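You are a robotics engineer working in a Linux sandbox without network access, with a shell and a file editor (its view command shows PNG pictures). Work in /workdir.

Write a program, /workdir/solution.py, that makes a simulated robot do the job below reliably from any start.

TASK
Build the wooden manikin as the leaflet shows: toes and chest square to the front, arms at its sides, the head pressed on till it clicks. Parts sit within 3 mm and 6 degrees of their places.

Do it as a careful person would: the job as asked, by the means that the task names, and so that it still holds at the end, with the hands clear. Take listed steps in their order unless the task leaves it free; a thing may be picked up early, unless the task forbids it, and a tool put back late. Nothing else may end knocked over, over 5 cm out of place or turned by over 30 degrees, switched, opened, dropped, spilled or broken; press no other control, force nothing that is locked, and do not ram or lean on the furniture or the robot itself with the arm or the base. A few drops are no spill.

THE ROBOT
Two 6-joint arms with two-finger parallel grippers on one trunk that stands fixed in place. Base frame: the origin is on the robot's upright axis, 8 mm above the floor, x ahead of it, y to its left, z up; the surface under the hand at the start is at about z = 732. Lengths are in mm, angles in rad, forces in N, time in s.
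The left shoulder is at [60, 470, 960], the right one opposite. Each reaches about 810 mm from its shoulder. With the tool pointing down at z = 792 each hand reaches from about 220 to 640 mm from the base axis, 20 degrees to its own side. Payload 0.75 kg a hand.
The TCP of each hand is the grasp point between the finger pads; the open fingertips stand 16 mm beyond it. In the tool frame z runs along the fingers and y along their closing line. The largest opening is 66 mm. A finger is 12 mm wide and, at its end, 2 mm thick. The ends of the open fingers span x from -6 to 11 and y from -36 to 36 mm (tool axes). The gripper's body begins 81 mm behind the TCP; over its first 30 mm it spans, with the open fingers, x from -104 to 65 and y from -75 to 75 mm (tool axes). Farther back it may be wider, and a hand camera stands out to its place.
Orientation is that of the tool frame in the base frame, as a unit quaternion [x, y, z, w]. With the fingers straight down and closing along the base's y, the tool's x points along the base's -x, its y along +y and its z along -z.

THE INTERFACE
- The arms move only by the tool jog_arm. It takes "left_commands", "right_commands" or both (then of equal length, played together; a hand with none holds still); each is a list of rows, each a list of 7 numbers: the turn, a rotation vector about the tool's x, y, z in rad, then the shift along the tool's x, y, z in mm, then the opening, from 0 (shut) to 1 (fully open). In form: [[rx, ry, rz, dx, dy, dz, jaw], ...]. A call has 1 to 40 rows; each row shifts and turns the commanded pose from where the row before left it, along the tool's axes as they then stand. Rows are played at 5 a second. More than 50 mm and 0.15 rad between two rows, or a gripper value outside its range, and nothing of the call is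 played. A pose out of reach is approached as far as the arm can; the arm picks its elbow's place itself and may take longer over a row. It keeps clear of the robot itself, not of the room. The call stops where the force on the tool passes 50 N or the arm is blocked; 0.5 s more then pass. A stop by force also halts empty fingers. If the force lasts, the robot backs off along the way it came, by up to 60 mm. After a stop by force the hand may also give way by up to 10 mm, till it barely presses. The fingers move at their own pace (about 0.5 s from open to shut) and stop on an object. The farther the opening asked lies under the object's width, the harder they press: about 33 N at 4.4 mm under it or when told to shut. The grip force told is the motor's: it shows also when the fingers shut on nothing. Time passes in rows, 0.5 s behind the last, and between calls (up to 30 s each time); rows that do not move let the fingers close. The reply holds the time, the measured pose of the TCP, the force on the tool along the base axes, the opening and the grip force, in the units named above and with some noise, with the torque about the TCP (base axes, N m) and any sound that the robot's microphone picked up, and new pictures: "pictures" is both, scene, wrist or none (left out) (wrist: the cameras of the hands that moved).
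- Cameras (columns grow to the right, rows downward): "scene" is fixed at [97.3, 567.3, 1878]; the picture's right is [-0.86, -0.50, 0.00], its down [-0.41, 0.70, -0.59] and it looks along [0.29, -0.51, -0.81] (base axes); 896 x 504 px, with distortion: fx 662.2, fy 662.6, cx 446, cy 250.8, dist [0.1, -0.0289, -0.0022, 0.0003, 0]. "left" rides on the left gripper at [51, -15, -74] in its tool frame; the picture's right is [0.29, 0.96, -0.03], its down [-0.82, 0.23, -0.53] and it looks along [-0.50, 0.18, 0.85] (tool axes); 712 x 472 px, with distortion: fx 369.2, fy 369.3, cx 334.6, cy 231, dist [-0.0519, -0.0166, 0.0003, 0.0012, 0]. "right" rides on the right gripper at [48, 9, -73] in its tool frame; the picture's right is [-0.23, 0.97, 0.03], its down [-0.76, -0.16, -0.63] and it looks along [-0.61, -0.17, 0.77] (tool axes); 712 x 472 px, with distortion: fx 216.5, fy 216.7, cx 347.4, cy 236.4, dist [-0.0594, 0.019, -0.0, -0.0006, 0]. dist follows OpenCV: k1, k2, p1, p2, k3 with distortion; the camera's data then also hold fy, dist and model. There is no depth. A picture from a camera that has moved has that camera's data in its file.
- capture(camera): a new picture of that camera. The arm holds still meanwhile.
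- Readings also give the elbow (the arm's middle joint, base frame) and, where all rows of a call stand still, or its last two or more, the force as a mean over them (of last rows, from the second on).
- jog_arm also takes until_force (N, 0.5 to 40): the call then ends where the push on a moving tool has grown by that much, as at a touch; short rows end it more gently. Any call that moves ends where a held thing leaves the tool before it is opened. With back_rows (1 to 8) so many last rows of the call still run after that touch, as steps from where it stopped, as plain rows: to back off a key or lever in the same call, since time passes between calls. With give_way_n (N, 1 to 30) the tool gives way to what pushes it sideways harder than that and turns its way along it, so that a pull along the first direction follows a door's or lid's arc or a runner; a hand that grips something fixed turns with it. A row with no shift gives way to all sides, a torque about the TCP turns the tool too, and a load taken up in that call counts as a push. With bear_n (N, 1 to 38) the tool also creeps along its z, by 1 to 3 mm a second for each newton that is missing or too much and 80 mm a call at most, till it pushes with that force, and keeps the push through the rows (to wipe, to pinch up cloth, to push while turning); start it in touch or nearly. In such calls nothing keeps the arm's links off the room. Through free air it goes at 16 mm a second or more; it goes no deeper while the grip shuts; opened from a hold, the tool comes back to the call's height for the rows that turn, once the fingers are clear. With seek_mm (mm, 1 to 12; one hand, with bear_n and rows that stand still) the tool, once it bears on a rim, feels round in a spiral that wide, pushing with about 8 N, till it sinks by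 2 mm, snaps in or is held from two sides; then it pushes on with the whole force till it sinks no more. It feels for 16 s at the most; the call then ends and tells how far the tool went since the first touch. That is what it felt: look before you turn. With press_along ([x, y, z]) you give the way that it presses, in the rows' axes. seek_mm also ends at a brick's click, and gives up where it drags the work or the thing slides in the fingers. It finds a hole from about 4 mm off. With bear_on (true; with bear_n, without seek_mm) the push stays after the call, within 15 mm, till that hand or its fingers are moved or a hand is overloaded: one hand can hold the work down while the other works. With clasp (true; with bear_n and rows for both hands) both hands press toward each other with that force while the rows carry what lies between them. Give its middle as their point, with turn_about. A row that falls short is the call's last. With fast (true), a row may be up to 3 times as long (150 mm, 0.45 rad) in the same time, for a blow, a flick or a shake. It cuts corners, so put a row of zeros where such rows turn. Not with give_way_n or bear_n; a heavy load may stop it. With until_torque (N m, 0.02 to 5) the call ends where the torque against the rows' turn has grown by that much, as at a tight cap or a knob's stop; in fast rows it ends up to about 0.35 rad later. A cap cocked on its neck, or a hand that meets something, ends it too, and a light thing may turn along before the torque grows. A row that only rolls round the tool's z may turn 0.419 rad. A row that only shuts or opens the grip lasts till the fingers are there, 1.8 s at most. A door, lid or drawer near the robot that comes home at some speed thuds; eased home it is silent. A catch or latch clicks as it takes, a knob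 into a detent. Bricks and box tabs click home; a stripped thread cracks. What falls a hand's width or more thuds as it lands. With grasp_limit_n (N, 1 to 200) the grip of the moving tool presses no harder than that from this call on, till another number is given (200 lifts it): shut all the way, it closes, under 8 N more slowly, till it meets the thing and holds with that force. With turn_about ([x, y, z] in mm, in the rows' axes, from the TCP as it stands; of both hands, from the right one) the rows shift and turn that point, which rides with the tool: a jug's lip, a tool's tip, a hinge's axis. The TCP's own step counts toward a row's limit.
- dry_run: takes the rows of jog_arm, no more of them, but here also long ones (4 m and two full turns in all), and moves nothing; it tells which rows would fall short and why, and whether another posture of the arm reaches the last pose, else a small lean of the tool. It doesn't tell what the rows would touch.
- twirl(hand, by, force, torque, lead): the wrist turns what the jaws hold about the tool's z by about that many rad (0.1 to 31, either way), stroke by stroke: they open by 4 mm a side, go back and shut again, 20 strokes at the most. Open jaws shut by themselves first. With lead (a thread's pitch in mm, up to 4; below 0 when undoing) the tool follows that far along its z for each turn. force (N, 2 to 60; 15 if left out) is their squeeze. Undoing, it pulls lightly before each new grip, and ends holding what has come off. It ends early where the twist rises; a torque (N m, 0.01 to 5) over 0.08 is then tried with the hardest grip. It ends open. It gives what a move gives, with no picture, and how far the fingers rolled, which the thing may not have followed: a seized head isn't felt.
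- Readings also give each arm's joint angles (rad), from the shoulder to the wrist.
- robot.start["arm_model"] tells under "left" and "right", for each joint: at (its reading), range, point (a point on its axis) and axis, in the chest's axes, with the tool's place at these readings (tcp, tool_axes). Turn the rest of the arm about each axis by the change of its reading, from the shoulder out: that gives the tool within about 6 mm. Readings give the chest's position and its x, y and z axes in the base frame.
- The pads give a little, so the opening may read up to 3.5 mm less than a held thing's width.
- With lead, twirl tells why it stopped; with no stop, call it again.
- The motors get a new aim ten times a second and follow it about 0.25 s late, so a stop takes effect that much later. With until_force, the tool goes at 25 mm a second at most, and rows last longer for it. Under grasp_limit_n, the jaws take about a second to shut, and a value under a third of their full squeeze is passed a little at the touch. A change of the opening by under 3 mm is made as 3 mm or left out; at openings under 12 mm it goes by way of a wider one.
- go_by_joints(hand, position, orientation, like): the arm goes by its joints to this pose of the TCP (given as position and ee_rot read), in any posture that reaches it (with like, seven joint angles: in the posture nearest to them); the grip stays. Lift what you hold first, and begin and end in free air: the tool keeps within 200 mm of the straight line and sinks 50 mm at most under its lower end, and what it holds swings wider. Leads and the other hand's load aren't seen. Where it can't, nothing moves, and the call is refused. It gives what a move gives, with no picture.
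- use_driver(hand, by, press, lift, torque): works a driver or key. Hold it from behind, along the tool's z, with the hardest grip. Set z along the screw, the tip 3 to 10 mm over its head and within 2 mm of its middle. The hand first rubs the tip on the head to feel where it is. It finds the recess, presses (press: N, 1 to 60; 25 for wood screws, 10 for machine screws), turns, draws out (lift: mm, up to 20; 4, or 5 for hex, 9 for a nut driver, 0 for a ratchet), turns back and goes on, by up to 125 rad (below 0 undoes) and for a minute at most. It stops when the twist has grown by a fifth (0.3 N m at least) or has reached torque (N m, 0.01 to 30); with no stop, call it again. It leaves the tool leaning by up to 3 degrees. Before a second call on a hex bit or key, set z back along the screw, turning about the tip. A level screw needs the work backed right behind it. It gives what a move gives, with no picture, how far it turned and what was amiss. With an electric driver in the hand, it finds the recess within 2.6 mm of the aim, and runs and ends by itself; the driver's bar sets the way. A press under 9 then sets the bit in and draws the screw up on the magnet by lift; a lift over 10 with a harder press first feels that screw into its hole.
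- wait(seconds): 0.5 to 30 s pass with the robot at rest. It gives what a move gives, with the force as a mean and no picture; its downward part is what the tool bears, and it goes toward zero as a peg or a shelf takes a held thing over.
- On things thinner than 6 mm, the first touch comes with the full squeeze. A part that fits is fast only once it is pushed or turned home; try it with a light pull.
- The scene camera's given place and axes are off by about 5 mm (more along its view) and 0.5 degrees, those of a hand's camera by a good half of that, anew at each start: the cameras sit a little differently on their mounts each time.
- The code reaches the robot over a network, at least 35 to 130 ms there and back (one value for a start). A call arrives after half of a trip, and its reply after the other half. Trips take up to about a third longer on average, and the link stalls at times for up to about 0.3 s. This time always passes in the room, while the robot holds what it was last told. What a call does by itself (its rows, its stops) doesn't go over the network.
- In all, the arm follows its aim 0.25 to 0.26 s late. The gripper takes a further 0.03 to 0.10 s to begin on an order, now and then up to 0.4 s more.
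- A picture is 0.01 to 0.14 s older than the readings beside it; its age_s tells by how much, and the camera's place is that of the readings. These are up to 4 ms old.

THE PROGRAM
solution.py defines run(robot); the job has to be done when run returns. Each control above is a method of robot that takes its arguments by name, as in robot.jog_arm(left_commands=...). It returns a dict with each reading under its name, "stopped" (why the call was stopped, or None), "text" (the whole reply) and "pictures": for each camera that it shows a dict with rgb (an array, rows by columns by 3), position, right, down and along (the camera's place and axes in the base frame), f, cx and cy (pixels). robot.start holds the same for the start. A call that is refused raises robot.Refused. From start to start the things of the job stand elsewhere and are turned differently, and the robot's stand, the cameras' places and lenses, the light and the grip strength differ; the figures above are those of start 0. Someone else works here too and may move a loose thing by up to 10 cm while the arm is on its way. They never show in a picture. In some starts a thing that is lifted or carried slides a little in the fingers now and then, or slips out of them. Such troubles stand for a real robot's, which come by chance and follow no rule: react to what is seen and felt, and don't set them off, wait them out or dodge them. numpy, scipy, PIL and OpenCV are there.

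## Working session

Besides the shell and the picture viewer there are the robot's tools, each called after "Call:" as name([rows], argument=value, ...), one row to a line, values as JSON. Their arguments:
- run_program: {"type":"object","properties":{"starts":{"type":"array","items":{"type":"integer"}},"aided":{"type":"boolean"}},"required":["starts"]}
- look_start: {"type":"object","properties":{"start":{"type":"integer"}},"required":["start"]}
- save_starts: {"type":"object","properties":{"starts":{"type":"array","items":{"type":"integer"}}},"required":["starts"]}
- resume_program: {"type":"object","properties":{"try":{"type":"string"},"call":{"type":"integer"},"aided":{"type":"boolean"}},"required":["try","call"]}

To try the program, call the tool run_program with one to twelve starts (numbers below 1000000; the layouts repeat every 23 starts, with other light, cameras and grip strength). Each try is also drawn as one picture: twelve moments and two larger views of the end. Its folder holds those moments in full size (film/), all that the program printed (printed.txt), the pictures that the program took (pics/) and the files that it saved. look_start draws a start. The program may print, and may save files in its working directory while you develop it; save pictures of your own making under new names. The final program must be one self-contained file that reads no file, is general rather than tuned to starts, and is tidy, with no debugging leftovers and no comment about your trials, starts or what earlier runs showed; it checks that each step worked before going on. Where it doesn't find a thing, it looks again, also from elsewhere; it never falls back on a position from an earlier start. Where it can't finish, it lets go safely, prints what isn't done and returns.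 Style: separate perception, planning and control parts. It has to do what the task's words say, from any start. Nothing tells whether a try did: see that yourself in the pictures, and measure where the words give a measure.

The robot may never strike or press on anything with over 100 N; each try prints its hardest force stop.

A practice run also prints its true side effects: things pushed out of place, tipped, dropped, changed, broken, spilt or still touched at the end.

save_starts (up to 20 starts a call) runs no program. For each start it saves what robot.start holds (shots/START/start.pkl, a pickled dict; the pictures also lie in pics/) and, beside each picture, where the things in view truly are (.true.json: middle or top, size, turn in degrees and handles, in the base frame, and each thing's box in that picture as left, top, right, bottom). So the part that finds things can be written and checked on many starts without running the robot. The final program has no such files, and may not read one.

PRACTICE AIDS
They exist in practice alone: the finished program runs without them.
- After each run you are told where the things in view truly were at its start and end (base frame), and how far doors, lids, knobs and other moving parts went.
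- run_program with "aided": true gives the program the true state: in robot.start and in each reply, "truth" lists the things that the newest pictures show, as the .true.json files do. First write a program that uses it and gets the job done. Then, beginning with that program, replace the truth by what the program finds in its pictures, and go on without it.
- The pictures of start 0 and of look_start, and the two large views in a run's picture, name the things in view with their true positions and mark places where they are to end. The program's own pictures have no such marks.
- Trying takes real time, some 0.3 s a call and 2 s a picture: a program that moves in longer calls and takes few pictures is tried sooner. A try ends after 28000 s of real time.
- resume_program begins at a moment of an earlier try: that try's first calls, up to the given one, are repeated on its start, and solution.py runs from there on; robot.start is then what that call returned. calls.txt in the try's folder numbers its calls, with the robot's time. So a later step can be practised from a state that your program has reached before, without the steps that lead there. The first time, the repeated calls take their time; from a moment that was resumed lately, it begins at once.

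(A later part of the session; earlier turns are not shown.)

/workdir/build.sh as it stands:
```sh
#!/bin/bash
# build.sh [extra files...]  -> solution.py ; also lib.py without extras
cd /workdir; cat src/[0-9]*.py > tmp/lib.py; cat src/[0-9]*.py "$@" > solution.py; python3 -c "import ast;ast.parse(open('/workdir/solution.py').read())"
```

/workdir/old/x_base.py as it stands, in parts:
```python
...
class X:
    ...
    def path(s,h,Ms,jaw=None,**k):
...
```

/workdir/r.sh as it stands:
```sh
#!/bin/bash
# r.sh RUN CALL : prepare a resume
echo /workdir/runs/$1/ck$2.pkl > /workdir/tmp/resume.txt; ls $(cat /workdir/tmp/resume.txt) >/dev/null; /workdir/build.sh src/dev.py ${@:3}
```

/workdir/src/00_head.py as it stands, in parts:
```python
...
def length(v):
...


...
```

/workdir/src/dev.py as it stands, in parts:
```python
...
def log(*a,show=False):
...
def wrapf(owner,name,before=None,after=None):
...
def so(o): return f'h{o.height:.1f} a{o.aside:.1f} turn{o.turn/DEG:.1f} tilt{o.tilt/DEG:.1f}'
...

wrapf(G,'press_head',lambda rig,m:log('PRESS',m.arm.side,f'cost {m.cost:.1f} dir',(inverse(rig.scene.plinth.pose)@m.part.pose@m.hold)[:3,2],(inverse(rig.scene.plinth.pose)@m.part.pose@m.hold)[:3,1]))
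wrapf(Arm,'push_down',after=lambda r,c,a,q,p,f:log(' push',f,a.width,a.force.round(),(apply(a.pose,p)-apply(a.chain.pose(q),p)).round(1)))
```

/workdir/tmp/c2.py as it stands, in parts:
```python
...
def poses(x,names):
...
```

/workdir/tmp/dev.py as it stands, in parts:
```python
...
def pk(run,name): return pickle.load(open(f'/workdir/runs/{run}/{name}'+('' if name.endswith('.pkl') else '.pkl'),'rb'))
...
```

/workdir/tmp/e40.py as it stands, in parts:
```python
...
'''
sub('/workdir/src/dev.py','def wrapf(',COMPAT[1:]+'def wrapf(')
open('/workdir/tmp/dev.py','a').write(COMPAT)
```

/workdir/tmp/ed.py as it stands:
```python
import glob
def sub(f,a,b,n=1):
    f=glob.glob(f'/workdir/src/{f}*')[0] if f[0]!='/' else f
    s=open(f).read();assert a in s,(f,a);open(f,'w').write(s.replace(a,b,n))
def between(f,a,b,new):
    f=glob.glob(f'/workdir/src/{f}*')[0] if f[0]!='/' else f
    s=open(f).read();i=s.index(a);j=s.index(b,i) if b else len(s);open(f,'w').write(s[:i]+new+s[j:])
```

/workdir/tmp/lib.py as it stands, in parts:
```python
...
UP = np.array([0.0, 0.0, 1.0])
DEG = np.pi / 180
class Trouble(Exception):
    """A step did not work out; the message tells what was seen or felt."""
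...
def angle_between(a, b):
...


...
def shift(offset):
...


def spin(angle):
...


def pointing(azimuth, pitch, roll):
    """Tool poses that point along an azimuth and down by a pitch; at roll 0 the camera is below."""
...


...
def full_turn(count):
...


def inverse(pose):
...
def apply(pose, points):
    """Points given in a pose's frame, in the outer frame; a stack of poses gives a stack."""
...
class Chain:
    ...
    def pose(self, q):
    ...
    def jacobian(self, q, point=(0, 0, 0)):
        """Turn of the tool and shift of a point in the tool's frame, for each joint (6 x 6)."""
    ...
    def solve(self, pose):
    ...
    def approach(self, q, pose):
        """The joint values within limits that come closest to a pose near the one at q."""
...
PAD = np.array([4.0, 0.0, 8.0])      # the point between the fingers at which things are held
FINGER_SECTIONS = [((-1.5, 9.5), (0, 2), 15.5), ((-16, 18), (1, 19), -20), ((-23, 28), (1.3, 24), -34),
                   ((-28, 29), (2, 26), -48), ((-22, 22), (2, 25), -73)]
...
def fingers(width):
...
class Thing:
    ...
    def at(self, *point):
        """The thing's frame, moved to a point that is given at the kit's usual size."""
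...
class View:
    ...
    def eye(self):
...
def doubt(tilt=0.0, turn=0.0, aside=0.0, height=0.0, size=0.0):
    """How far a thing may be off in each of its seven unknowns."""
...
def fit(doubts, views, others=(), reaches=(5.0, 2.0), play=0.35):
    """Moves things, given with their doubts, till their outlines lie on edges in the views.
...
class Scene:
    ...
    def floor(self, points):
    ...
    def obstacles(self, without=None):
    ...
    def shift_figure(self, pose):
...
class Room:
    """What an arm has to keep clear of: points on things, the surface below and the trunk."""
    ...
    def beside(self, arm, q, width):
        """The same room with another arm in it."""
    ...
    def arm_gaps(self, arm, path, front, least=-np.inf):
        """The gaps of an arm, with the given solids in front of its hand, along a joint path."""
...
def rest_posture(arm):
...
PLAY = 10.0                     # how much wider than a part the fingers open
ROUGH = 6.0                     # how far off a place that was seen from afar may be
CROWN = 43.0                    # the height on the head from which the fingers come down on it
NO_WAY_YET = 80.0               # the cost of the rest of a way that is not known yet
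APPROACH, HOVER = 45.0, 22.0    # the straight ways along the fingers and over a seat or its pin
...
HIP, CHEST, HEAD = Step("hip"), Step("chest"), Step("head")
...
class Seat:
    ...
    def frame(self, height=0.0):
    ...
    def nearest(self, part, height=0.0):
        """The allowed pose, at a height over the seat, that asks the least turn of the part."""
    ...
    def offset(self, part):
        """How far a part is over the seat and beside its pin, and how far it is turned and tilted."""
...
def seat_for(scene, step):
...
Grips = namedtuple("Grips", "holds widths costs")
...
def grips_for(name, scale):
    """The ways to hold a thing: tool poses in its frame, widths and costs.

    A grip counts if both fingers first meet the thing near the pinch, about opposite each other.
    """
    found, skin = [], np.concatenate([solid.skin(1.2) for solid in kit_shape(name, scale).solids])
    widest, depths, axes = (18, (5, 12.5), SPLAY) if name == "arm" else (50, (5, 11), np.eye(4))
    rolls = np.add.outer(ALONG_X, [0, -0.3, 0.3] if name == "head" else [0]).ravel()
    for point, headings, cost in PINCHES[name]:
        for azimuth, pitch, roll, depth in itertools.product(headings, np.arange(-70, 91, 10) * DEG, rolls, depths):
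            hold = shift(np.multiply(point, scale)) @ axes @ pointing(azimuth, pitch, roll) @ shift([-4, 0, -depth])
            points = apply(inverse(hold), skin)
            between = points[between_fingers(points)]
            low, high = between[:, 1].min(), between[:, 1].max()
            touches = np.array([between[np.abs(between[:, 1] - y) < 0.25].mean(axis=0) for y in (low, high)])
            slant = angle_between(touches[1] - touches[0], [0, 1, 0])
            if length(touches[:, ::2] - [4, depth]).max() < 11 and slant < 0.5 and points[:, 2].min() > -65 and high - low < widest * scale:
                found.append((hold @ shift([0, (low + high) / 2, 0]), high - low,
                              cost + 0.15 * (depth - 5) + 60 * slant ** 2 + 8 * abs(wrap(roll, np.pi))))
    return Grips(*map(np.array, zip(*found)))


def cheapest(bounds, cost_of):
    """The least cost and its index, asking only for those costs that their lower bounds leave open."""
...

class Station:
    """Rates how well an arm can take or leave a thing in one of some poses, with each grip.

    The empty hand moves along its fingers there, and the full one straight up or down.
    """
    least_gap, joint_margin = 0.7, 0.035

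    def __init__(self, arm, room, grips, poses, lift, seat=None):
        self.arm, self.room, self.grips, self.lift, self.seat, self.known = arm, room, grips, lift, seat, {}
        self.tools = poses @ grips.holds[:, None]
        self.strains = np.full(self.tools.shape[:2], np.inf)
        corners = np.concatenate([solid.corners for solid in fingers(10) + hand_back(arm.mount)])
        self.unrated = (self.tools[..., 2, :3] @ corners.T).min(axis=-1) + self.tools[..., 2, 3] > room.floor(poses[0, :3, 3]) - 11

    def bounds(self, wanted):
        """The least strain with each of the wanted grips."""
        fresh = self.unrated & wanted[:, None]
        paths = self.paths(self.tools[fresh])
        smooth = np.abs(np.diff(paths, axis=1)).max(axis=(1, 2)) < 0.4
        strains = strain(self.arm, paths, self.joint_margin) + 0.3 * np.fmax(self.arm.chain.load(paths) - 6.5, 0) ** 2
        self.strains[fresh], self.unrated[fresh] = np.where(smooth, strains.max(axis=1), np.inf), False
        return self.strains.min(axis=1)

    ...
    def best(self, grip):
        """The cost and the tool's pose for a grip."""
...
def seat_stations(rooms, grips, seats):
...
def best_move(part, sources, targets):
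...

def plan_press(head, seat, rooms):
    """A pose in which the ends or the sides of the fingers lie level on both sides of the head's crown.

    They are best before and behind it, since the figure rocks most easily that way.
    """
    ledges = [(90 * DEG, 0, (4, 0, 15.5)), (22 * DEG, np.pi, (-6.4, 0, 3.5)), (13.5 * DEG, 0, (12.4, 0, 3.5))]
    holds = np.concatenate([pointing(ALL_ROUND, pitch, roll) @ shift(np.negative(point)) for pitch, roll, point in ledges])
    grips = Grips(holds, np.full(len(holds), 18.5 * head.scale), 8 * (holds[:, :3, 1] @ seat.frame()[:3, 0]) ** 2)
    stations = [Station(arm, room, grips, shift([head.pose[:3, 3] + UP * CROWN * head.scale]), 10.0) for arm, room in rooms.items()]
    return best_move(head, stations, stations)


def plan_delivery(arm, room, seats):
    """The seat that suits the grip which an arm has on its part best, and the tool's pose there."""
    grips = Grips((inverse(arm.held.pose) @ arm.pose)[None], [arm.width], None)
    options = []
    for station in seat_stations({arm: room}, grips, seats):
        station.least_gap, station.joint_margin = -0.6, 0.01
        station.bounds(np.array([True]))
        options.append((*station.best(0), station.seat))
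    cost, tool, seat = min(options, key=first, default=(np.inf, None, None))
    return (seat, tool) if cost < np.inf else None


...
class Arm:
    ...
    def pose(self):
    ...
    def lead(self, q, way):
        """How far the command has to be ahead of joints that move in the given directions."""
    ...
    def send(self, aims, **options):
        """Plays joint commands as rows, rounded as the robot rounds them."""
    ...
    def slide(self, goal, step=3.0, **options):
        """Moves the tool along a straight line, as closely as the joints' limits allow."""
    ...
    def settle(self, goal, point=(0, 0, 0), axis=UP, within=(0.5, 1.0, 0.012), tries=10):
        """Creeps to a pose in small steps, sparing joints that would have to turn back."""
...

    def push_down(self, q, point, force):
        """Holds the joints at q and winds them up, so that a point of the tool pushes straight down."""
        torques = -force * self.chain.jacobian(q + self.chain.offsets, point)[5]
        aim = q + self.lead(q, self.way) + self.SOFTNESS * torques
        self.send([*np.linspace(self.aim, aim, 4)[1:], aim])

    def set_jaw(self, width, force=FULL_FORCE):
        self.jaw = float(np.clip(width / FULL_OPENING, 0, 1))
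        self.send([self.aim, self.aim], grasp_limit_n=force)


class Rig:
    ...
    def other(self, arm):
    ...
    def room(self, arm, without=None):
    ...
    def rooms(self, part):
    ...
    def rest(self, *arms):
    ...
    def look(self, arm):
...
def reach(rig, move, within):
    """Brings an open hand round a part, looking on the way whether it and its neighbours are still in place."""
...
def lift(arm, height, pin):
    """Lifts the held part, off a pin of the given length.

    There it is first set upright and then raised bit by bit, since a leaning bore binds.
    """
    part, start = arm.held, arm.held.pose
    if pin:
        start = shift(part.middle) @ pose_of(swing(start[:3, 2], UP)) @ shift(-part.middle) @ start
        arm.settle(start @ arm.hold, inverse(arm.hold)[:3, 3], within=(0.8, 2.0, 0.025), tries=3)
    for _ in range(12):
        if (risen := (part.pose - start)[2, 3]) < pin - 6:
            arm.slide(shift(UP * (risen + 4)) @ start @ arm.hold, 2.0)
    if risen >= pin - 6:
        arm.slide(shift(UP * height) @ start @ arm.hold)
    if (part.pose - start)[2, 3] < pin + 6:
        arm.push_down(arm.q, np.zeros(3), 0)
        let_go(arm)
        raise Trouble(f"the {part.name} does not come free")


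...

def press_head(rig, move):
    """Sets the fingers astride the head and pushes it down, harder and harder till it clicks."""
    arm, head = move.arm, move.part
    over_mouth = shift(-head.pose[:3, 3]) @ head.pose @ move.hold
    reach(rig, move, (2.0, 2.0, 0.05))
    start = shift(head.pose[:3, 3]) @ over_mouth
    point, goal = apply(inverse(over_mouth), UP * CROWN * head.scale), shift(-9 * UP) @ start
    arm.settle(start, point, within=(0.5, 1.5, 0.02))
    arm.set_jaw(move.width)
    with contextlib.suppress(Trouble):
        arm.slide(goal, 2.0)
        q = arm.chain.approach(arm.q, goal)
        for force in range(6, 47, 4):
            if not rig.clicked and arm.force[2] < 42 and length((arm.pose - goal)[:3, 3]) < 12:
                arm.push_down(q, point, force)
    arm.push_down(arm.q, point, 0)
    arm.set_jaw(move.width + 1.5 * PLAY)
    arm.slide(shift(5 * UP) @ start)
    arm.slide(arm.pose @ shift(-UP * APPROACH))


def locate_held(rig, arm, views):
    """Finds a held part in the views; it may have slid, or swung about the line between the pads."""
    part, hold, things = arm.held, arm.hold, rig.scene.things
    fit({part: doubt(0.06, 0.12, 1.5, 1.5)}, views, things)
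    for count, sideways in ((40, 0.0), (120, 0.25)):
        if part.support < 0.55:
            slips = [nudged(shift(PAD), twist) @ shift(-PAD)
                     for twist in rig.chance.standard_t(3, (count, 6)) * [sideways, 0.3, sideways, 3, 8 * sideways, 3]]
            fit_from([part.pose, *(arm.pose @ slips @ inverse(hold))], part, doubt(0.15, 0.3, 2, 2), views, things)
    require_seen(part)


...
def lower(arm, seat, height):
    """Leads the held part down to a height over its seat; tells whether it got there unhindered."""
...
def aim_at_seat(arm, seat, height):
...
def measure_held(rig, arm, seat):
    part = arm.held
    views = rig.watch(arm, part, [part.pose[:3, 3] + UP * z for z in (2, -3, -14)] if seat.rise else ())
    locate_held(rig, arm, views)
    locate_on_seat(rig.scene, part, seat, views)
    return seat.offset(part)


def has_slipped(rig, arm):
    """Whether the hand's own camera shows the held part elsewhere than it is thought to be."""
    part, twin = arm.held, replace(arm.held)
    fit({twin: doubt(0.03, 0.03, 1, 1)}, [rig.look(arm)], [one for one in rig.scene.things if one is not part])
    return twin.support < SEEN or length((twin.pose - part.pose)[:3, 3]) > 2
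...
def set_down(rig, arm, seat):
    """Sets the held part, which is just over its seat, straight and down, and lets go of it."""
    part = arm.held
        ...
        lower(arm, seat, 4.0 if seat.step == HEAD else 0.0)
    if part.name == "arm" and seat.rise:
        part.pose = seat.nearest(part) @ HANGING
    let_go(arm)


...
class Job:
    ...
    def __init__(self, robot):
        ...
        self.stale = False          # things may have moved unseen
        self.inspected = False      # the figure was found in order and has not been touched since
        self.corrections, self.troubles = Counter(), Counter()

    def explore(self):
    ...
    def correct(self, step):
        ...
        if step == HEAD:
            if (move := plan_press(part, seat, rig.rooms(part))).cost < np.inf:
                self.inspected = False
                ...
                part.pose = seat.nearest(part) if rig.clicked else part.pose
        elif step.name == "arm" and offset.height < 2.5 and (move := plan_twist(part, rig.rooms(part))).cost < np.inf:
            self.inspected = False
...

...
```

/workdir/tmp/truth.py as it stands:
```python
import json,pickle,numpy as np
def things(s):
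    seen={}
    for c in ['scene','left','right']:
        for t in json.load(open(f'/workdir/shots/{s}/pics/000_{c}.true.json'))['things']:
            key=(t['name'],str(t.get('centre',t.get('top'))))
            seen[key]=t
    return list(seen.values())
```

```bash
cd /workdir/tmp && grep -n "FINGER_SECTIONS\|^PAD\|^PALM\|^LINK" -A3 ../src/20_shapes.py | head -50; sed -n '/^def between_fingers/,/^def zzz/p' ../src/20_shapes.py | head -30; sed -n '/^def pointing/,/^$/p' ../src/00_head.py; cat > z3.py <<'E'
from dev import *
from truth import things
for s in range(23):
    T=things(s);P=[t for t in T if 'plinth' in t['name']][0];H=[t for t in T if 'head' in t['name']];c=np.array(P['centre'])
    print(s,c[:2],P['yaw'],'L %.0f R %.0f'%(length(c[:2]-[60,470]),length(c[:2]-[60,-470])),H and H[0].get('centre'))
E
python3 z3.py
```

```text
134:PAD = np.array([4.0, 0.0, 8.0])      # the point between the fingers at which things are held
135:FINGER_SECTIONS = [((-1.5, 9.5), (0, 2), 15.5), ((-16, 18), (1, 19), -20), ((-23, 28), (1.3, 24), -34),
136-                   ((-28, 29), (2, 26), -48), ((-22, 22), (2, 25), -73)]
137:PALM = [block((-27, 24), (-76, 76), (-100, -72)), block((-115, -30), (-25, 25), (-142, -90)),
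138-        block((-38, 20), (-34, 34), (-140, -85)), block((-38, 38), (-38, 38), (-232, -136))]
139:LINK = [block((-45, 45), (-45, 45), (z, z + 120)) for z in (-50, 70, 190)]
140-
141-
142-@functools.lru_cache(maxsize=None)
--
144:    return [Solid(np.array([(x, side * (width / 2 + y), z) for xs, ys, z in FINGER_SECTIONS for x in xs for y in ys]))
145-            for side in (1, -1)]
146-
147-
--
150:    spans, _, heights = (np.array(column[::-1]) for column in zip(*FINGER_SECTIONS))
151-    low, high = (np.interp(points[:, 2], heights, edge) for edge in spans.T)
152-    return (points[:, 0] > low) & (points[:, 0] < high) & (points[:, 2] < heights[-1])
153-
def between_fingers(points):
    """Which points, given in the tool's frame, closing fingers would meet."""
    spans, _, heights = (np.array(column[::-1]) for column in zip(*FINGER_SECTIONS))
    low, high = (np.interp(points[:, 2], heights, edge) for edge in spans.T)
    return (points[:, 0] > low) & (points[:, 0] < high) & (points[:, 2] < heights[-1])


@functools.lru_cache(maxsize=None)
def camera_housing(x, y, z):
    return block((20, x + 16), (y - 14, y + 14), (z - 24, z + 6))


def hand_back(mount):
    """The hand without its fingers, in the tool's frame."""
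    return PALM + [camera_housing(*mount[:3, 3].round())]


def pointing(azimuth, pitch, roll):
    """Tool poses that point along an azimuth and down by a pitch; at roll 0 the camera is below."""
    return pose_of(about(2, azimuth) @ about(1, np.pi / 2 + np.asarray(pitch)) @ about(2, roll))

0 [421. -61.] -104.0 L 642 R 546 [558.0, -166.0, 765.0]
1 [384. -97.] 15.0 L 653 R 494 [560.0, -153.0, 751.0]
2 [318. -87.] 18.0 L 614 R 462 [496.0, -167.0, 772.0]
3 [ 300. -234.] -136.0 L 744 R 337 [491.0, -315.0, 753.0]
4 [ 322. -105.] -32.0 L 632 R 449 [497.0, -203.0, 768.0]
5 [339. -64.] 41.0 L 602 R 493 [489.0, -89.0, 752.0]
6 [ 379. -110.] 39.0 L 662 R 481 [551.0, -103.0, 758.0]
7 [417.   3.] -88.0 L 588 R 593 [529.0, -170.0, 756.0]
8 [321. -92.] 113.0 L 620 R 459 [429.0, -177.0, 764.0]
9 [354.  24.] 71.0 L 534 R 575 [475.0, -102.0, 765.0]
10 [448. -96.] 94.0 L 686 R 539 [599.0, -251.0, 770.0]
11 [ 357. -137.] 179.0 L 676 R 446 [499.0, -278.0, 762.0]
12 [326. -25.] 83.0 L 562 R 518 [513.0, -200.0, 761.0]
13 [ 313. -199.] 171.0 L 715 R 371 [526.0, -198.0, 753.0]
14 [320.  32.] 84.0 L 509 R 565 [554.0, -152.0, 770.0]
15 [ 324. -135.] -159.0 L 660 R 427 [548.0, -140.0, 751.0]
16 [ 333. -163.] -179.0 L 689 R 411 [486.0, -282.0, 766.0]
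17 [362.   1.] 25.0 L 558 R 560 [519.0, -196.0, 764.0]
18 [332. -81.] -1.0 L 614 R 475 [501.0, -224.0, 766.0]
19 [305. -39.] -144.0 L 565 R 496 [482.0, -204.0, 753.0]
20 [448. -10.] -103.0 L 617 R 602 [525.0, -190.0, 767.0]
21 [368. -12.] 120.0 L 572 R 552 [545.0, -128.0, 766.0]
22 [ 299. -104.] -75.0 L 622 R 437 [472.0, -284.0, 764.0]
```

```bash
cd /workdir && python3 - <<'E'
import sys;sys.path.insert(0,'tmp')
from ed import *
between('42','def plan_press','def plan_delivery','''def plan_press(head, rooms, bare_room):
    """A pose in which the ends or the sides of a free hand's fingers lie level, just over the head's crown.

    A hand that holds the head sinks with it, so it is not in the way further down.
    """
    ledges = [(90 * DEG, 0, (4, 0, 15.5)), (22 * DEG, np.pi, (-5, 0, 7)), (13.5 * DEG, 0, (11.5, 0, 7))]
    holds = np.concatenate([pointing(full_turn(48), pitch, roll) @ shift(np.negative(point)) for pitch, roll, point in ledges])
    grips, crown = Grips(holds, np.full(len(holds), 12.5 - PLAY), np.zeros(len(holds))), shift([head.at(0, 0, CROWN)[:3, 3]])
    move = best_move(head, [Station(arm, room, grips, crown, CROWN_GAP) for arm, room in rooms.items() if not arm.held],
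                     [Station(arm, bare_room, grips, shift(-11 * UP) @ crown, 0.0) for arm in rooms])
    return replace(move, hold=shift(UP * CROWN_GAP) @ move.hold)


''')
sub('42','''CROWN = 43.0                    # the height on the head from which the fingers come down on it
''','''CROWN, CROWN_GAP = 42.0, 5.0    # the height at which fingers bear on the head, and how far over it they come in
''')
sub('42',''' > room.floor(poses[0, :3, 3]) - 11
''',''' > room.floor(poses[0, :3, 3]) - 11
        if seat and seat.step == HEAD:      # a steep hand would leave no room to press on the crown
            self.unrated &= self.tools[..., 2, 2] > -0.72
''')
E
./build.sh; cd tmp; cat s10.py; cat > z4.py <<'E'
from dev import *
from truth import things
j=pk('041_start220','ck1150');rig=j.rig;sc=j.scene;head=sc.loose[0];L,R=rig.arms
sc.clutter=sc.clutter[:1]
G=grips_for('head',head.scale)
for s in [int(a) for a in sys.argv[1:]] or range(23):
    P=[t for t in things(s) if 'plinth' in t['name']][0]
    sc.shift_figure(shift([*P['centre'][:2],sc.plinth.pose[2,3]])@spin(P['yaw']*DEG));seat=seat_for(sc,HEAD);out=[]
    for pitch in (0,20,40):
        R.held=None;R.q=rest_posture(R)
        st=seat_stations({R:rig.room(R,head)},G,[seat])[0]
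        want=np.abs(-G.holds[:,2,2]-np.sin(pitch*DEG))<.02;want&=np.abs(G.holds[:,1,2])<.01
        b=G.costs+st.bounds(want);c,g=cheapest(b,lambda g:G.costs[g]+st.best(g)[0])
        if c==np.inf: out.append('none');continue
        tool=shift(UP*9.5)@st.best(g)[1];R.q=R.chain.solve(tool);R.width=22.8;head.pose=tool@inverse(G.holds[g]);R.held=head
        m=plan_press(head,rig.rooms(head),Room(sc.obstacles(head),sc.floor));T=head.pose@m.hold
        gap=rig.room(L,head).arm_gaps(L,L.chain.solve(shift(-5*UP)@T),fingers(12)).min() if m.cost<np.inf else 0
        out.append(f'{c:4.1f} {m.cost:4.1f} p{-np.arcsin(T[2,2])/DEG:.0f} ang{angle_between(T[:3,2]*[1,1,0],tool[:3,2]*[1,1,0])/DEG:4.0f} gap{gap:4.1f}')
    print(f'{s:2d}',' | '.join(out))
E
python3 z4.py
```

```text
from dev import *
j=pk(sys.argv[1],sys.argv[2]);sc=j.scene;rig=j.rig
for a in rig.arms: a.q=rest_posture(a);a.width=66
seats=open_seats(sc);t=time.time()
for p in [p for p in sc.loose if p.name==seats[0].step.name]:
  for sc.cramped in (False,True):
    m=plan_move(sc,p,seats,rig.rooms(p),rig.chance)
    print(sc.cramped,p.middle.round(),m.arm.side,round(m.cost,1),round(m.width),apply(m.hold,np.array([4,0,8.])).round(),(p.pose@m.hold)[:3,2],m.seat and (m.seat.step or np.round(m.seat.point)),[(len(s.choice),round(min(s.choice.values(),default=0))) for s in part_stations(rig.rooms(p),p,25.)],round(time.time()-t))
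    if m.cost<np.inf: break
 0  1.4  4.6 p22 ang 164 gap 2.5 |  0.9  inf p90 ang  90 gap 0.0 |  0.3  4.8 p22 ang 179 gap 2.3
 1  1.1  5.1 p22 ang 165 gap 2.6 |  0.7  9.2 p22 ang 165 gap 1.4 |  0.4  7.6 p22 ang 180 gap 2.5
 2  0.9  9.2 p22 ang 154 gap 1.2 |  0.6  inf p90 ang  90 gap 0.0 |  0.3  inf p90 ang  90 gap 0.0
 3  0.7  8.2 p22 ang 179 gap 4.2 |  0.4  9.9 p22 ang 166 gap 2.0 |  0.2  inf p90 ang  90 gap 0.0
 4  1.0  8.0 p22 ang 159 gap 1.8 |  0.6 10.3 p22 ang 174 gap 2.5 |  0.3 11.9 p22 ang 174 gap 1.4
 5  1.1  7.1 p22 ang 161 gap 2.1 |  0.7  9.2 p22 ang 169 gap 1.8 |  0.3  inf p90 ang  90 gap 0.0
 6  1.0  6.6 p22 ang 163 gap 2.4 |  0.6  8.2 p22 ang 171 gap 2.1 |  0.3  inf p90 ang  90 gap 0.0
 7  1.7  3.1 p22 ang 178 gap 3.8 |  1.0  3.6 p22 ang 178 gap 3.0 |  0.5  inf p90 ang  90 gap 0.0
 8  0.9  8.7 p22 ang 179 gap 4.0 |  0.6  9.0 p22 ang 179 gap 3.3 |  0.3  9.3 p22 ang 179 gap 2.9
 9  1.5  4.0 p22 ang 169 gap 2.8 |  0.9  5.1 p22 ang 169 gap 1.8 |  0.4  4.9 p22 ang 176 gap 1.8
10  1.3  5.2 p22 ang 176 gap 3.6 |  0.8  5.8 p22 ang 176 gap 2.7 |  0.3  8.2 p22 ang 177 gap 1.8
11  0.9  7.1 p22 ang 164 gap 2.5 |  0.6  8.0 p22 ang 164 gap 1.8 |  0.3  inf p90 ang  90 gap 0.0
12  1.2  6.4 p22 ang 157 gap 1.5 |  0.8  8.4 p22 ang 164 gap 1.3 |  0.4 11.6 p22 ang 172 gap 0.8
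13  0.7  7.8 p22 ang 174 gap 3.7 |  0.5  8.3 p22 ang 174 gap 2.9 |  0.2  inf p90 ang  90 gap 0.0
14  1.5  3.8 p90 ang  90 gap 6.1 |  0.9  4.2 p90 ang  90 gap 4.9 |  0.3  6.3 p22 ang 178 gap 2.2
15  0.8  7.1 p22 ang 179 gap 4.1 |  0.5  7.5 p22 ang 179 gap 3.4 |  0.3  inf p90 ang  90 gap 0.0
16  0.8  7.0 p22 ang 174 gap 3.7 |  0.5  8.3 p22 ang 171 gap 2.1 |  0.3  9.5 p22 ang 171 gap 1.4
17  1.5  3.8 p22 ang 170 gap 2.9 |  0.9  4.9 p22 ang 170 gap 1.9 |  0.4  6.2 p22 ang 177 gap 2.0
18  1.0  7.9 p22 ang 158 gap 1.6 |  0.7  8.9 p22 ang 172 gap 2.1 |  0.3 12.0 p22 ang 172 gap 0.7
19  1.1 10.1 p22 ang 159 gap 1.7 |  0.7  inf p90 ang  90 gap 0.0 |  0.4  inf p90 ang  90 gap 0.0
20  1.7  3.4 p22 ang 177 gap 3.8 |  1.1  inf p90 ang  90 gap 0.0 |  0.3  5.2 p22 ang 175 gap 2.1
21  1.3  4.1 p22 ang 164 gap 2.5 |  0.8  5.9 p22 ang 171 gap 2.1 |  0.3  4.3 p22 ang 179 gap 2.3
22  0.9  6.3 p22 ang 140 gap 1.2 |  0.6  inf p90 ang  90 gap 0.0 |  0.3  inf p90 ang  90 gap 0.0
```

```bash
cd /workdir && python3 - <<'E'
import sys;sys.path.insert(0,'tmp')
from ed import *
sub('42','def plan_press(head, rooms, bare_room):','def plan_press(head, arms, room):')
between('42','    move = best_move(head, [Station(arm, room, grips, crown','    return replace(move, hold','''    rooms = {arm: room.beside(other, other.q, other.width - PLAY) for arm, other in (arms, arms[::-1]) if not arm.held}
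    move = best_move(head, [Station(arm, rooms[arm], grips, crown, CROWN_GAP) for arm in rooms],
                     [Station(arm, room, grips, shift(-11 * UP) @ crown, 0.0) for arm in rooms])
''')
between('42','        if seat and seat.step == HEAD:','\n    def bounds','''        if seat and seat.step == HEAD:      # the fingers have to leave the crown free for the other hand
            edges = np.array([(x, 0, FINGER_SECTIONS[1][2], 1) for x in FINGER_SECTIONS[1][0]])
            self.unrated &= (self.tools[..., 2, :] @ edges.T).max(axis=-1) < poses[0, 2, 3] + CROWN * seat.owner.scale + self.crown_play
''')
sub('42','least_gap, joint_margin = 0.7, 0.035','least_gap, joint_margin, crown_play = 0.7, 0.035, 4.0')
sub('/workdir/tmp/z4.py','for pitch in (0,20,40)','for pitch in (-20,-10,0)')
sub('/workdir/tmp/z4.py','rig.rooms(head),Room','rig.arms,Room')
sub('/workdir/tmp/z4.py','gap=rig.room(L,head)','R.width-=10;gap=rig.room(L,head)')
E
./build.sh; cd tmp; python3 z4.py
```

```text
 0  2.2  8.1 p22 ang 106 gap 1.1 |  1.7  inf p90 ang  90 gap 0.0 |  1.4  6.1 p22 ang 164 gap 1.4
 1  1.6  5.7 p22 ang 165 gap 2.0 |  1.3  7.2 p22 ang 165 gap 1.2 |  1.1  6.7 p22 ang 165 gap 1.4
 2  1.6  5.1 p22 ang 154 gap 1.8 |  1.1  9.4 p22 ang 154 gap 1.1 |  0.9 10.6 p22 ang 154 gap 0.8
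 3  1.6  9.8 p22 ang 179 gap 2.1 |  1.0  9.7 p22 ang 179 gap 2.2 |  0.7 10.7 p22 ang 179 gap 1.5
 4  3.3  4.8 p22 ang 129 gap 2.2 |  1.7  6.6 p22 ang 159 gap 1.2 |  1.0  9.3 p22 ang 159 gap 1.1
 5  1.6  5.1 p22 ang 146 gap 1.8 |  1.3  7.4 p22 ang 154 gap 1.1 |  1.1  8.5 p22 ang 161 gap 1.3
 6  1.6  6.2 p22 ang 148 gap 1.8 |  1.2  7.8 p22 ang 156 gap 1.1 |  1.0  8.1 p22 ang 163 gap 1.4
 7  2.7  6.7 p22 ang 107 gap 1.1 |  2.0  5.3 p22 ang 178 gap 1.6 |  1.7  5.4 p22 ang 178 gap 1.5
 8  2.5  3.1 p22 ang 149 gap 4.4 |  1.2  7.4 p22 ang 149 gap 0.8 |  1.0 11.0 p22 ang 179 gap 1.5
 9  4.4  5.3 p22 ang 139 gap 1.7 |  2.2  6.6 p22 ang 154 gap 1.1 |  1.6  5.7 p22 ang 169 gap 1.5
10  2.1  inf p90 ang  90 gap 0.0 |  1.6  7.3 p22 ang 176 gap 1.5 |  1.3  7.4 p22 ang 176 gap 1.5
11  1.6  6.3 p22 ang 158 gap 1.9 |  1.1  8.9 p22 ang 151 gap 0.9 |  0.9  8.6 p22 ang 164 gap 1.4
12  4.0  4.2 p22 ang 157 gap 2.3 |  1.9  9.7 p22 ang 149 gap 0.8 |  1.2  7.7 p22 ang 157 gap 1.0
13  1.8  7.2 p22 ang 166 gap 2.3 |  1.0  9.6 p22 ang 159 gap 1.2 |  0.7 10.1 p22 ang 174 gap 1.5
14  4.2  4.0 p22 ang 141 gap 2.2 |  2.3  4.4 p90 ang  90 gap 5.5 |  1.5  4.6 p90 ang  90 gap 5.1
15  1.4  6.0 p22 ang 151 gap 1.8 |  1.1  7.1 p22 ang 136 gap 1.2 |  0.8  9.6 p22 ang 179 gap 1.5
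16  1.5  6.7 p22 ang 156 gap 1.8 |  1.0  9.4 p22 ang 174 gap 1.4 |  0.8  9.3 p22 ang 174 gap 1.5
17  2.1  4.6 p22 ang 162 gap 2.0 |  1.8  6.0 p22 ang 170 gap 1.3 |  1.5  5.7 p22 ang 170 gap 1.5
18  1.8  5.0 p22 ang 158 gap 1.9 |  1.2  8.2 p22 ang 151 gap 0.9 |  1.0  9.2 p22 ang 158 gap 1.1
19  1.7  5.2 p22 ang 136 gap 1.7 |  1.4  9.9 p22 ang 151 gap 0.9 |  1.1 11.4 p22 ang 159 gap 1.1
20  2.8  7.6 p22 ang 108 gap 1.1 |  2.2  inf p90 ang  90 gap 0.0 |  1.8  5.7 p22 ang 177 gap 1.5
21  3.0  4.3 p22 ang 141 gap 2.2 |  1.9  6.1 p22 ang 164 gap 1.2 |  1.4  5.6 p22 ang 164 gap 1.4
22  2.6  2.9 p22 ang 148 gap 4.4 |  1.4  9.3 p22 ang 148 gap 0.7 |  0.9 10.5 p22 ang 155 gap 0.8
```

```bash
cd /workdir && python3 - <<'E'
import sys;sys.path.insert(0,'tmp')
from ed import *
between('42','        if seat and seat.step == HEAD:','\n    def bounds','')
sub('42','least_gap, joint_margin, crown_play = 0.7, 0.035, 4.0','least_gap, joint_margin = 0.7, 0.035')
sub('42','''        self.strains[fresh], self.unrated[fresh] =''','''        if self.seat and self.seat.step == HEAD:
            strains += crowding(self.seat, self.tools[fresh])[:, None]
        self.strains[fresh], self.unrated[fresh] =''')
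sub('42','''class Station:''','''def crowding(seat, tools):
    """How far fingers that set the head on its seat rise into the way of a hand that presses on its crown."""
    edges, _, back = FINGER_SECTIONS[1]
    tops = np.max([tools[:, 2] @ (x, 0, back, 1) for x in edges], axis=0)
    return 1.2 * np.maximum(tops - seat.frame(CROWN * seat.owner.scale - 4)[2, 3], 0)


class Station:''')
sub('42','else (50, (5, 11), np.eye(4))','else (50, (10.5,) if name == "head" else (5, 11), np.eye(4))')
sub('/workdir/tmp/z4.py',"{c:4.1f} {m","{c:4.1f}{'^' if tool[2,0]>0 else 'v'} {m".replace("'",'"'))
E
./build.sh; cd tmp; python3 z4.py
```

```text
 0  3.0^  3.7 p22 ang  91 gap 3.7 |  3.7^  7.1 p22 ang 106 gap 1.6 | 10.0^  4.8 p22 ang 164 gap 2.3
 1  2.4^  3.9 p22 ang 157 gap 4.3 |  3.3^  4.3 p22 ang 165 gap 3.6 |  9.7^  5.3 p22 ang 165 gap 2.4
 2  2.4^  3.1 p22 ang 154 gap 4.2 |  3.1^  3.7 p22 ang 139 gap 3.2 |  9.5^  5.8 p22 ang 139 gap 1.4
 3  2.4^  8.0 p22 ang 158 gap 4.3 |  3.0^  8.3 p22 ang 173 gap 3.7 |  9.3^  9.1 p22 ang 179 gap 2.8
 4  3.9^  3.4 p22 ang 129 gap 4.1 |  3.8^  3.7 p22 ang 159 gap 3.5 |  9.6^  5.4 p22 ang 144 gap 1.8
 5  2.4^  3.0 p22 ang 146 gap 4.2 |  3.3^  3.5 p22 ang 146 gap 3.3 |  9.7^  4.8 p22 ang 146 gap 1.9
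 6  2.4^  4.2 p22 ang 148 gap 4.2 |  3.2^  4.6 p22 ang 148 gap 3.3 |  9.6^  5.8 p22 ang 156 gap 2.2
 7  3.5^  3.2 p22 ang  92 gap 3.7 |  4.0^  3.1 p22 ang 178 gap 3.8 | 10.3^  3.8 p22 ang 178 gap 2.8
 8  2.5^  3.2 p22 ang 149 gap 4.2 |  3.2^  3.6 p22 ang 149 gap 3.3 |  9.6^  5.9 p22 ang 134 gap 1.4
 9  5.4^  2.8 p22 ang 116 gap 4.0 |  4.3^  3.3 p22 ang 139 gap 3.2 | 10.2^  4.0 p22 ang 154 gap 2.3
10  2.9^  5.3 p22 ang  79 gap 3.4 |  3.6^  5.1 p22 ang 176 gap 3.8 |  9.9^  5.8 p22 ang 176 gap 2.7
11  2.4^  4.4 p22 ang 158 gap 4.3 |  3.1^  4.9 p22 ang 143 gap 3.2 |  9.5^  6.4 p22 ang 151 gap 2.2
12  4.9^  2.8 p22 ang 157 gap 4.3 |  3.9^  3.7 p22 ang 134 gap 2.9 |  9.8^  4.6 p22 ang 149 gap 2.1
13  2.3^  5.8 p22 ang 166 gap 4.3 |  3.0^  6.3 p22 ang 151 gap 3.3 |  9.3^  8.5 p22 ang 144 gap 1.7
14  5.1^  2.6 p22 ang 141 gap 4.2 |  4.5^  3.8 p22 ang 126 gap 2.7 | 10.1^  4.3 p90 ang  90 gap 5.9
15  2.1^  3.9 p22 ang 151 gap 4.2 |  3.1^  4.6 p22 ang 136 gap 3.1 |  9.4^  6.7 p22 ang 136 gap 1.4
16  2.3^  4.7 p22 ang 156 gap 4.3 |  2.9^  5.3 p22 ang 141 gap 3.2 |  9.4^  7.1 p22 ang 141 gap 1.6
17  3.0^  2.8 p22 ang 155 gap 4.2 |  3.6^  3.2 p22 ang 155 gap 3.3 | 10.0^  4.1 p22 ang 155 gap 2.3
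18  2.6^  3.0 p22 ang 158 gap 4.3 |  3.0^  3.6 p22 ang 143 gap 3.2 |  9.4^  5.2 p22 ang 143 gap 1.7
19  2.5^  2.9 p22 ang 129 gap 4.1 |  2.9^  3.7 p22 ang 136 gap 3.1 |  9.3^  5.7 p22 ang 136 gap 1.4
20  3.5v  4.2 p22 ang  93 gap 2.6 |  3.3^  6.6 p22 ang 108 gap 1.6 |  9.4^  4.1 p22 ang 177 gap 2.8
21  3.2^  2.8 p22 ang 141 gap 4.2 |  2.8^  3.4 p22 ang 141 gap 3.2 |  8.0^  4.3 p22 ang 164 gap 2.3
22  2.6^  3.0 p22 ang 148 gap 4.2 |  2.2^  3.5 p22 ang 148 gap 3.3 |  5.5^  5.8 p22 ang 133 gap 1.4
```

```bash
cd /workdir && python3 - <<'E'
import sys;sys.path.insert(0,'tmp')
from ed import *
between('42','def plan_press','def plan_delivery','''def plan_press(scene, head, arms):
    """A pose in which the ends or the sides of a free hand's fingers lie level, just over the head's crown.

    A hand that holds the head sinks with it, while all else comes nearer.
    """
    ledges = [(90 * DEG, 0, (4, 0, 15.5)), (22 * DEG, np.pi, (-5, 0, 7)), (13.5 * DEG, 0, (11.5, 0, 7))]
    holds = np.concatenate([pointing(full_turn(48), pitch, roll) @ shift(np.negative(point)) for pitch, roll, point in ledges])
    room, crown = Room(scene.obstacles(without=head) + 11 * UP, scene.floor), head.at(0, 0, CROWN)[:3, 3]
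    rooms = {arm: room.beside(other, other.q, other.width - PLAY) for arm, other in (arms, arms[::-1]) if not arm.held}
    wide, narrow = ([Station(arm, rooms[arm], Grips(holds, np.full(len(holds), width - PLAY), np.zeros(len(holds))), shift([crown + UP * gap]), 0.0)
                     for arm in rooms] for width, gap in ((45.0, CROWN_GAP), (ASTRIDE, 0.0)))
    return best_move(head, wide, narrow)


''')
sub('42','NO_WAY_YET = 80.0 ','ASTRIDE = 12.5                  # how far they are open then\nNO_WAY_YET = 80.0 ')
between('50','    def push_down','    def set_jaw','''    def push_down(self, start, point, force):
        """Winds the joints up, so that a point of the tool pushes straight down, plumb under where it started."""
        sunk = (apply(self.pose, point) - apply(start, point)) * UP
        q = self.chain.approach(self.q, shift(sunk) @ start)
        aim = q + self.lead(q, self.way) - force * self.SOFTNESS * self.chain.jacobian(q + self.chain.offsets, point)[5]
        self.send([*np.linspace(self.aim, aim, 4)[1:], aim])

    def relax(self):
        """Takes the strain out of joints that are held up."""
        self.way = np.zeros(6)
        self.send(np.linspace(self.aim, self.q + self.lead(self.q, self.way), 6)[1:])

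''')
sub('52','arm.push_down(arm.q, np.zeros(3), 0)','arm.relax()')
between('52','def press_head','def locate_held','''def set_astride(rig, move):
    """Sets the fingers of a free hand down on the crown of the head."""
    arm, head = move.arm, move.part
    over_crown = shift(-head.at(0, 0, CROWN)[:3, 3]) @ head.pose @ move.hold
    reach(rig, move, (2.0, 2.0, 0.05))
    arm.set_jaw(ASTRIDE)
    for depth in (CROWN_GAP - 2, CROWN_GAP + 0.5):
        goal = shift(head.at(0, 0, CROWN)[:3, 3] - UP * depth) @ over_crown
        arm.slide(goal, 2.0)
        arm.settle(goal, PAD, within=(0.7, 2.0, 0.02), tries=5)


def bear_down(rig, shares, spot):
    """Has arms push down on a spot, each with its share of a force that grows till there is a click."""
    starts = {arm: (arm.pose, apply(inverse(arm.pose), spot)) for arm in shares}
    for force, arm in itertools.product(range(4, 45, 3), shares):
        arm.push_down(*starts[arm], force * shares[arm])
        strayed = apply(arm.pose, starts[arm][1]) - spot
        if rig.clicked or arm.force[2] > 42 or length(strayed[:2]) > 6 or strayed[2] < -16:
            break


def press_head(rig, head, seat):
    """Presses the head home. Pads may not bear that force, so a hand that holds it mainly keeps it upright."""
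    move = plan_press(rig.scene, head, rig.arms)
    shares = {arm: 1.0 for arm in rig.arms if arm.held}
    if move.cost < np.inf:
        set_astride(rig, move)
        shares = {move.arm: 1.0, **dict.fromkeys(shares, 0.15)}
    with contextlib.suppress(Trouble):
        bear_down(rig, shares, head.at(0, 0, CROWN)[:3, 3])
    for arm in reversed(shares):
        arm.relax()
    if move.cost < np.inf:
        move.arm.slide(shift(UP * 2 * CROWN_GAP) @ move.arm.pose)
        move.arm.slide(move.arm.pose @ shift(-UP * APPROACH))
        rig.rest(move.arm)
    if rig.clicked:
        head.pose = seat.nearest(head)


''')
between('52','    part = arm.held\n    with contextlib.suppress(Trouble):\n        if abs(seat','    if part.name == "arm" and seat.rise','''    part = arm.held
    if seat.step == HEAD:
        press_head(rig, part, seat)
        if seat.offset(part).height > seat.rise - 5:
            raise Trouble("the head does not go down")
    else:
        with contextlib.suppress(Trouble):
            if abs(seat.offset(part).turn) > 1 * DEG or not seat.rise:
                aim_at_seat(arm, seat, min(seat.offset(part).height, seat.halt))
            lower(arm, seat, 0.0)
''')
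between('60','            if (move := plan_press','        elif step.name == "arm"','''            self.inspected = False
            press_head(rig, part, seat)
''')
between('/workdir/src/dev.py',"wrapf(G,'press_head'",None,'''wrapf(G,'set_astride',lambda rig,m:log('PRESS',m.arm.side,f'cost {m.cost:.1f} dir',(m.part.pose@m.hold)[:3,2],'other',rig.other(m.arm).pose[:3,2]),lambda r,c,rig,m:log(' astride',apply(inverse(m.arm.pose),m.part.at(0,0,CROWN)[:3,3]),m.arm.force))
wrapf(Arm,'push_down',after=lambda r,c,a,s,p,f:log(' push',a.side[0],float(f),a.width,a.force.round(),(apply(a.pose,p)-apply(s,p)).round(1)))
''')
E
cat > src/x8.py <<'E'

def _see(r,c,a,s,p,f):
    if a.held:
        t=replace(a.held);fit({t:doubt(.08,.05,2,3)},[a.rig.look(x) for x in a.rig.arms],[x for x in a.rig.scene.things if x is not a.held],(6.,3.,2.))
        log('    seen',so(seat_for(a.rig.scene,HEAD).offset(t)))
wrapf(Arm,'push_down',after=_see)
def _stop(*a,**k): raise RuntimeError
wrapf(Scene,'build',after=_stop);wrapf(Job,'recover',after=_stop)
E
./r.sh 041_start220 1150 src/x8.py; cd tmp; python3 s10.py 041_start220 ck1150
```

```text
False [ 525. -194.  753.] right 20.7 25 [-2. -0. 29.] [-0.09 -0.06 -0.99] [ 41. -83.  10.] [(0, 0), (11, 6)] 4
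```

Call:
resume_program(try="041_start220", call=1150)

```text
start 220: the program ran to its end; ended at 2492 s after 164 calls; force stops 0; side effects: none; picture: runs/045_start220/film.png
truly, at the start (base frame, mm): manikin plinth middle [313.0, -199.0, 811.0], turned 171.0 degrees; manikin shin middle [429.0, -163.0, 769.0], turned -99.0 degrees; manikin thigh middle [647.0, 117.0, 760.0], turned 7.0 degrees; manikin shin middle [402.0, 54.0, 769.0], turned -18.0 degrees; manikin thigh middle [616.0, -98.0, 760.0], turned -25.0 degrees; hip block middle [351.0, -91.0, 794.0], turned 171.0 degrees; waist ball middle [452.0, 77.0, 749.0], turned 122.0 degrees; chest block middle [328.0, 58.0, 756.0], turned -152.0 degrees; manikin arm middle [576.0, 120.0, 806.0], turned -95.0 degrees; manikin arm middle [521.0, -255.0, 806.0], turned -95.0 degrees; manikin head middle [526.0, -198.0, 753.0], turned 39.0 degrees; manikin board middle [471.0, -73.0, 798.0], turned -95.0 degrees; teal t-shirt middle [588.0, -505.0, 769.0], its own corners (two of the hem, then the upper outer ends) [[528.0, -502.0, 738.0], [582.0, -502.0, 738.0], [613.0, -608.0, 738.0], [546.0, -423.0, 738.0]], the middle of its top edge [672.0, -522.0, 740.0], 19% lying open; folded teal t-shirt middle [651.0, 298.0, 783.0]
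truly, at the end (base frame, mm): manikin plinth middle [338.0, -208.0, 813.0], turned 171.0 degrees; manikin shin middle [328.0, -195.0, 786.0], turned 171.0 degrees; manikin thigh middle [327.0, -206.0, 841.0], turned -18.0 degrees; manikin shin middle [351.0, -199.0, 786.0], turned 171.0 degrees; manikin thigh middle [349.0, -210.0, 841.0], turned 112.0 degrees; hip block middle [338.0, -208.0, 920.0], turned -9.0 degrees; waist ball middle [338.0, -208.0, 906.0], turned -101.0 degrees; chest block middle [338.0, -208.0, 936.0], turned -11.0 degrees; manikin arm middle [369.0, -214.0, 899.0], turned -8.0 degrees; manikin arm middle [307.0, -201.0, 899.0], turned 161.0 degrees; manikin head middle [338.0, -208.0, 980.0], turned -70.0 degrees; manikin board middle [471.0, -73.0, 798.0], turned -95.0 degrees; teal t-shirt middle [588.0, -505.0, 769.0], its own corners (two of the hem, then the upper outer ends) [[528.0, -502.0, 738.0], [582.0, -502.0, 738.0], [613.0, -608.0, 738.0], [546.0, -423.0, 738.0]], the middle of its top edge [672.0, -522.0, 740.0], 19% lying open; shirt basket middle [585.0, -516.0, 762.0], turned -95.0 degrees
1295 SOUND heard: snap
1314 EXC RuntimeError() work:2485 advance:2454 fetch:2354 deliver:2376 _stop:2613
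1314 END 570s
```

```bash
cd /workdir && cut -c1-170 runs/045_start220/log.txt | grep -v _see
```

```text
1153 GRASP head right cost 20.7 w24.6 at [ 525. -194.  753.] dir [-0.09 -0.06 -0.99] -> (np.float64(40.729720489882105), np.float64(-82.5870369479113), 10.0)
1160   fit 1 reach rr head s0.85 n162 r[-0.7 -4.9  1.7] d[-0.8  0.3  1.6]
1164   fit 2 reach rrr head s0.82 n248 r[ 0.2 -0.2 -0.1] d[-0.2  0.1  0.3]
1167  closed 22.30 err [ 0.09  0.42 -0.4 ]
1170   fit 3 has_slipped r head s0.69 n63 r[ 0.3 -0.2  0.4] d[-0.4 -0.4  0.4]
1181   fit 4 locate_held rll head s0.69 n166 r[-1.2  0.4 -0.1] d[ 0.5  0.1 -0.5]
1181   fit 5 locate_on_seat rll head s0.71 n166 r[-0.2  0.1  0. ] d[ 0.1 -0.  -0.2]
1181  measured h22.4 a0.8 turn0.5 tilt0.5 rise 0.00
1182  aimed h4.7 a0.3 turn-0.2 tilt0.2
1184  lowered True h0.5 a0.1 turn0.2 tilt0.4 [-0.4 -2.   3.5]
1196   fit 6 locate_on_seat rll head s0.68 n253 r[ 0.5  0.5 -0.4] d[-0.4 -0.1  0.1]
1196 CHECKPOINT 2308.30 69s cpu 6s
1199 GRASP head right cost 4.1 w24.6 at [ 391. -102.  753.] dir [ 0.46 -0.31 -0.83] -> Step(name='head', side=0)
1206   fit 7 reach rr head s0.74 n163 r[ 0.2 -1.7  1.2] d[-0.  -0.3 -0.9]
1210   fit 8 reach rrr head s0.74 n243 r[ 0.2  0.1 -0.6] d[0.1 0.2 0.2]
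1214  closed 22.30 err [0.16 0.36 0.12]
1217   fit 9 has_slipped r head s0.83 n60 r[0.2 0.3 0.1] d[-0.4 -0.5  0.2]
1230   fit 10 locate_held rll head s0.84 n187 r[-1.6 -0.4  0.4] d[-0.1 -0.4 -0.2]
1230   fit 11 locate_on_seat rll plinth s0.78 n237 r[0.  0.  0.1] d[-0.3  0.2 -0.1]
1230   fit 12 locate_on_seat rll head s0.81 n188 r[ 0.3 -0.   0. ] d[ 0.   0.2 -0.2] hip s0.66 n270 r[-0.5 -0.3  1.2] d[-0.7 -0.1  0.2]
1230  measured h22.8 a1.1 turn0.0 tilt1.9 rise 11.47
1231  aimed h15.0 a0.1 turn0.0 tilt0.5
1233  lowered True h9.2 a1.2 turn-0.0 tilt0.4 [0.9 0.4 3. ]
1235   fit 13 has_slipped r head s0.85 n58 r[-0.6 -0.9 -0. ] d[ 0.6 -0.7  0.5]
1235 PRESS left cost 7.3 dir [-0.   -0.93 -0.37] other [-0.11  0.93  0.36]
1242   fit 14 reach ll head s0.79 n106 r[ 0.3 -1.4 -0.6] d[0.5 0.9 0.4]
1246   fit 15 reach lll head s0.74 n169 r[-0.3  0.  -0.2] d[ 0.1 -1.  -0.4]
1252  astride [-5.75  0.07  7.08] [ 5.  -8.6  0. ]
1253  push l 4.00 12.80 [ 2. -4.  2.] [-0.2  0.4 -2.2]
1254  push r 0.60 22.30 [1. 2. 3.] [-0.3  0.1 -0.8]
1258     seen h8.7 a1.2 turn-0.0 tilt2.0
1259  push l 7.00 13.00 [ 4. -8.  6.] [-0.3  1.5 -3.5]
1260  push r 1.05 22.30 [ 1. -0.  3.] [-0.6  0.2 -1.4]
1264     seen h8.3 a1.3 turn0.0 tilt2.8
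1265  push l 10.00 13.00 [ 5. -7.  8.] [-0.7  1.6 -4.3]
1266  push r 1.50 22.30 [1. 0. 3.] [-1.1  0.6 -2.5]
1270     seen h7.4 a1.5 turn0.0 tilt3.0
1271  push l 13.00 13.00 [ 3. -4. 10.] [-1.5  2.3 -6.3]
1272  push r 1.95 22.30 [-0.  0.  5.] [-1.8  1.  -4.6]
1276     seen h5.0 a2.0 turn0.0 tilt2.9
1277  push l 16.00 13.20 [ 1. -2. 12.] [-1.5  2.8 -7.9]
1278  push r 2.40 22.30 [0. 2. 6.] [-2.6  1.5 -5.6]
1282     seen h4.0 a2.9 turn0.0 tilt2.7
1283  push l 19.00 13.40 [  6. -10.  15.] [-2.9  2.9 -8.4]
1284  push r 2.85 22.30 [-2.  1.  8.] [-3.2  1.6 -6.3]
1288     seen h3.5 a3.4 turn0.0 tilt2.9
1289  push l 22.00 13.40 [ 1. -2. 16.] [-3.   3.2 -8.9]
1290  push r 3.30 22.30 [-1.  2.  8.] [-3.3  1.8 -6.6]
1294     seen h3.3 a3.6 turn0.0 tilt2.8
1295 SOUND heard: snap
1295  push l 25.00 13.70 [ 3. -5. 18.] [ -3.6   4.  -13. ]
1314   fit 23 locate_on_seat rll plinth s0.82 n278 r[ 0.   0.  -0.1] d[-0.7  0.6  0. ]
1314   fit 24 locate_on_seat rll head s0.71 n246 r[-1.2 -0.3  1. ] d[-0.4 -0.4 -0.9] hip s0.59 n97 r[ 0.  -0.   0.2] d[ 0.1  0.1 -0.2]
1314 PLACED head 0 h-0.7 a1.1 turn0.0 tilt1.2 570s 
1314 EXC RuntimeError() work:2485 advance:2454 fetch:2354 deliver:2376 _stop:2613
1314 END 570s
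```

```bash
cd /workdir && python3 - <<'E'
import sys;sys.path.insert(0,'tmp')
from ed import *
between('52','def bear_down','def press_head','''def bear_down(rig, shares, spot):
    """Has arms push down on a spot, each with its share of a force that grows till there is a click.

    As the load makes them stray sideways, they all lean the other way.
    """
    starts, lean = {arm: arm.pose for arm in shares}, np.zeros(3)
    for force, arm in itertools.product(range(4, 57, 4), shares):
        point = apply(inverse(starts[arm]), spot)
        arm.push_down(shift(lean) @ starts[arm], point, force * shares[arm])
        strayed = apply(arm.pose, point) - spot
        lean[:2] -= 0.9 * strayed[:2] / len(shares)
        if rig.clicked or arm.force[2] > 40 or length(strayed[:2]) > 7 or strayed[2] < -18:
            break


''')
E
./build.sh src/dev.py
```

```text
(no output)
```

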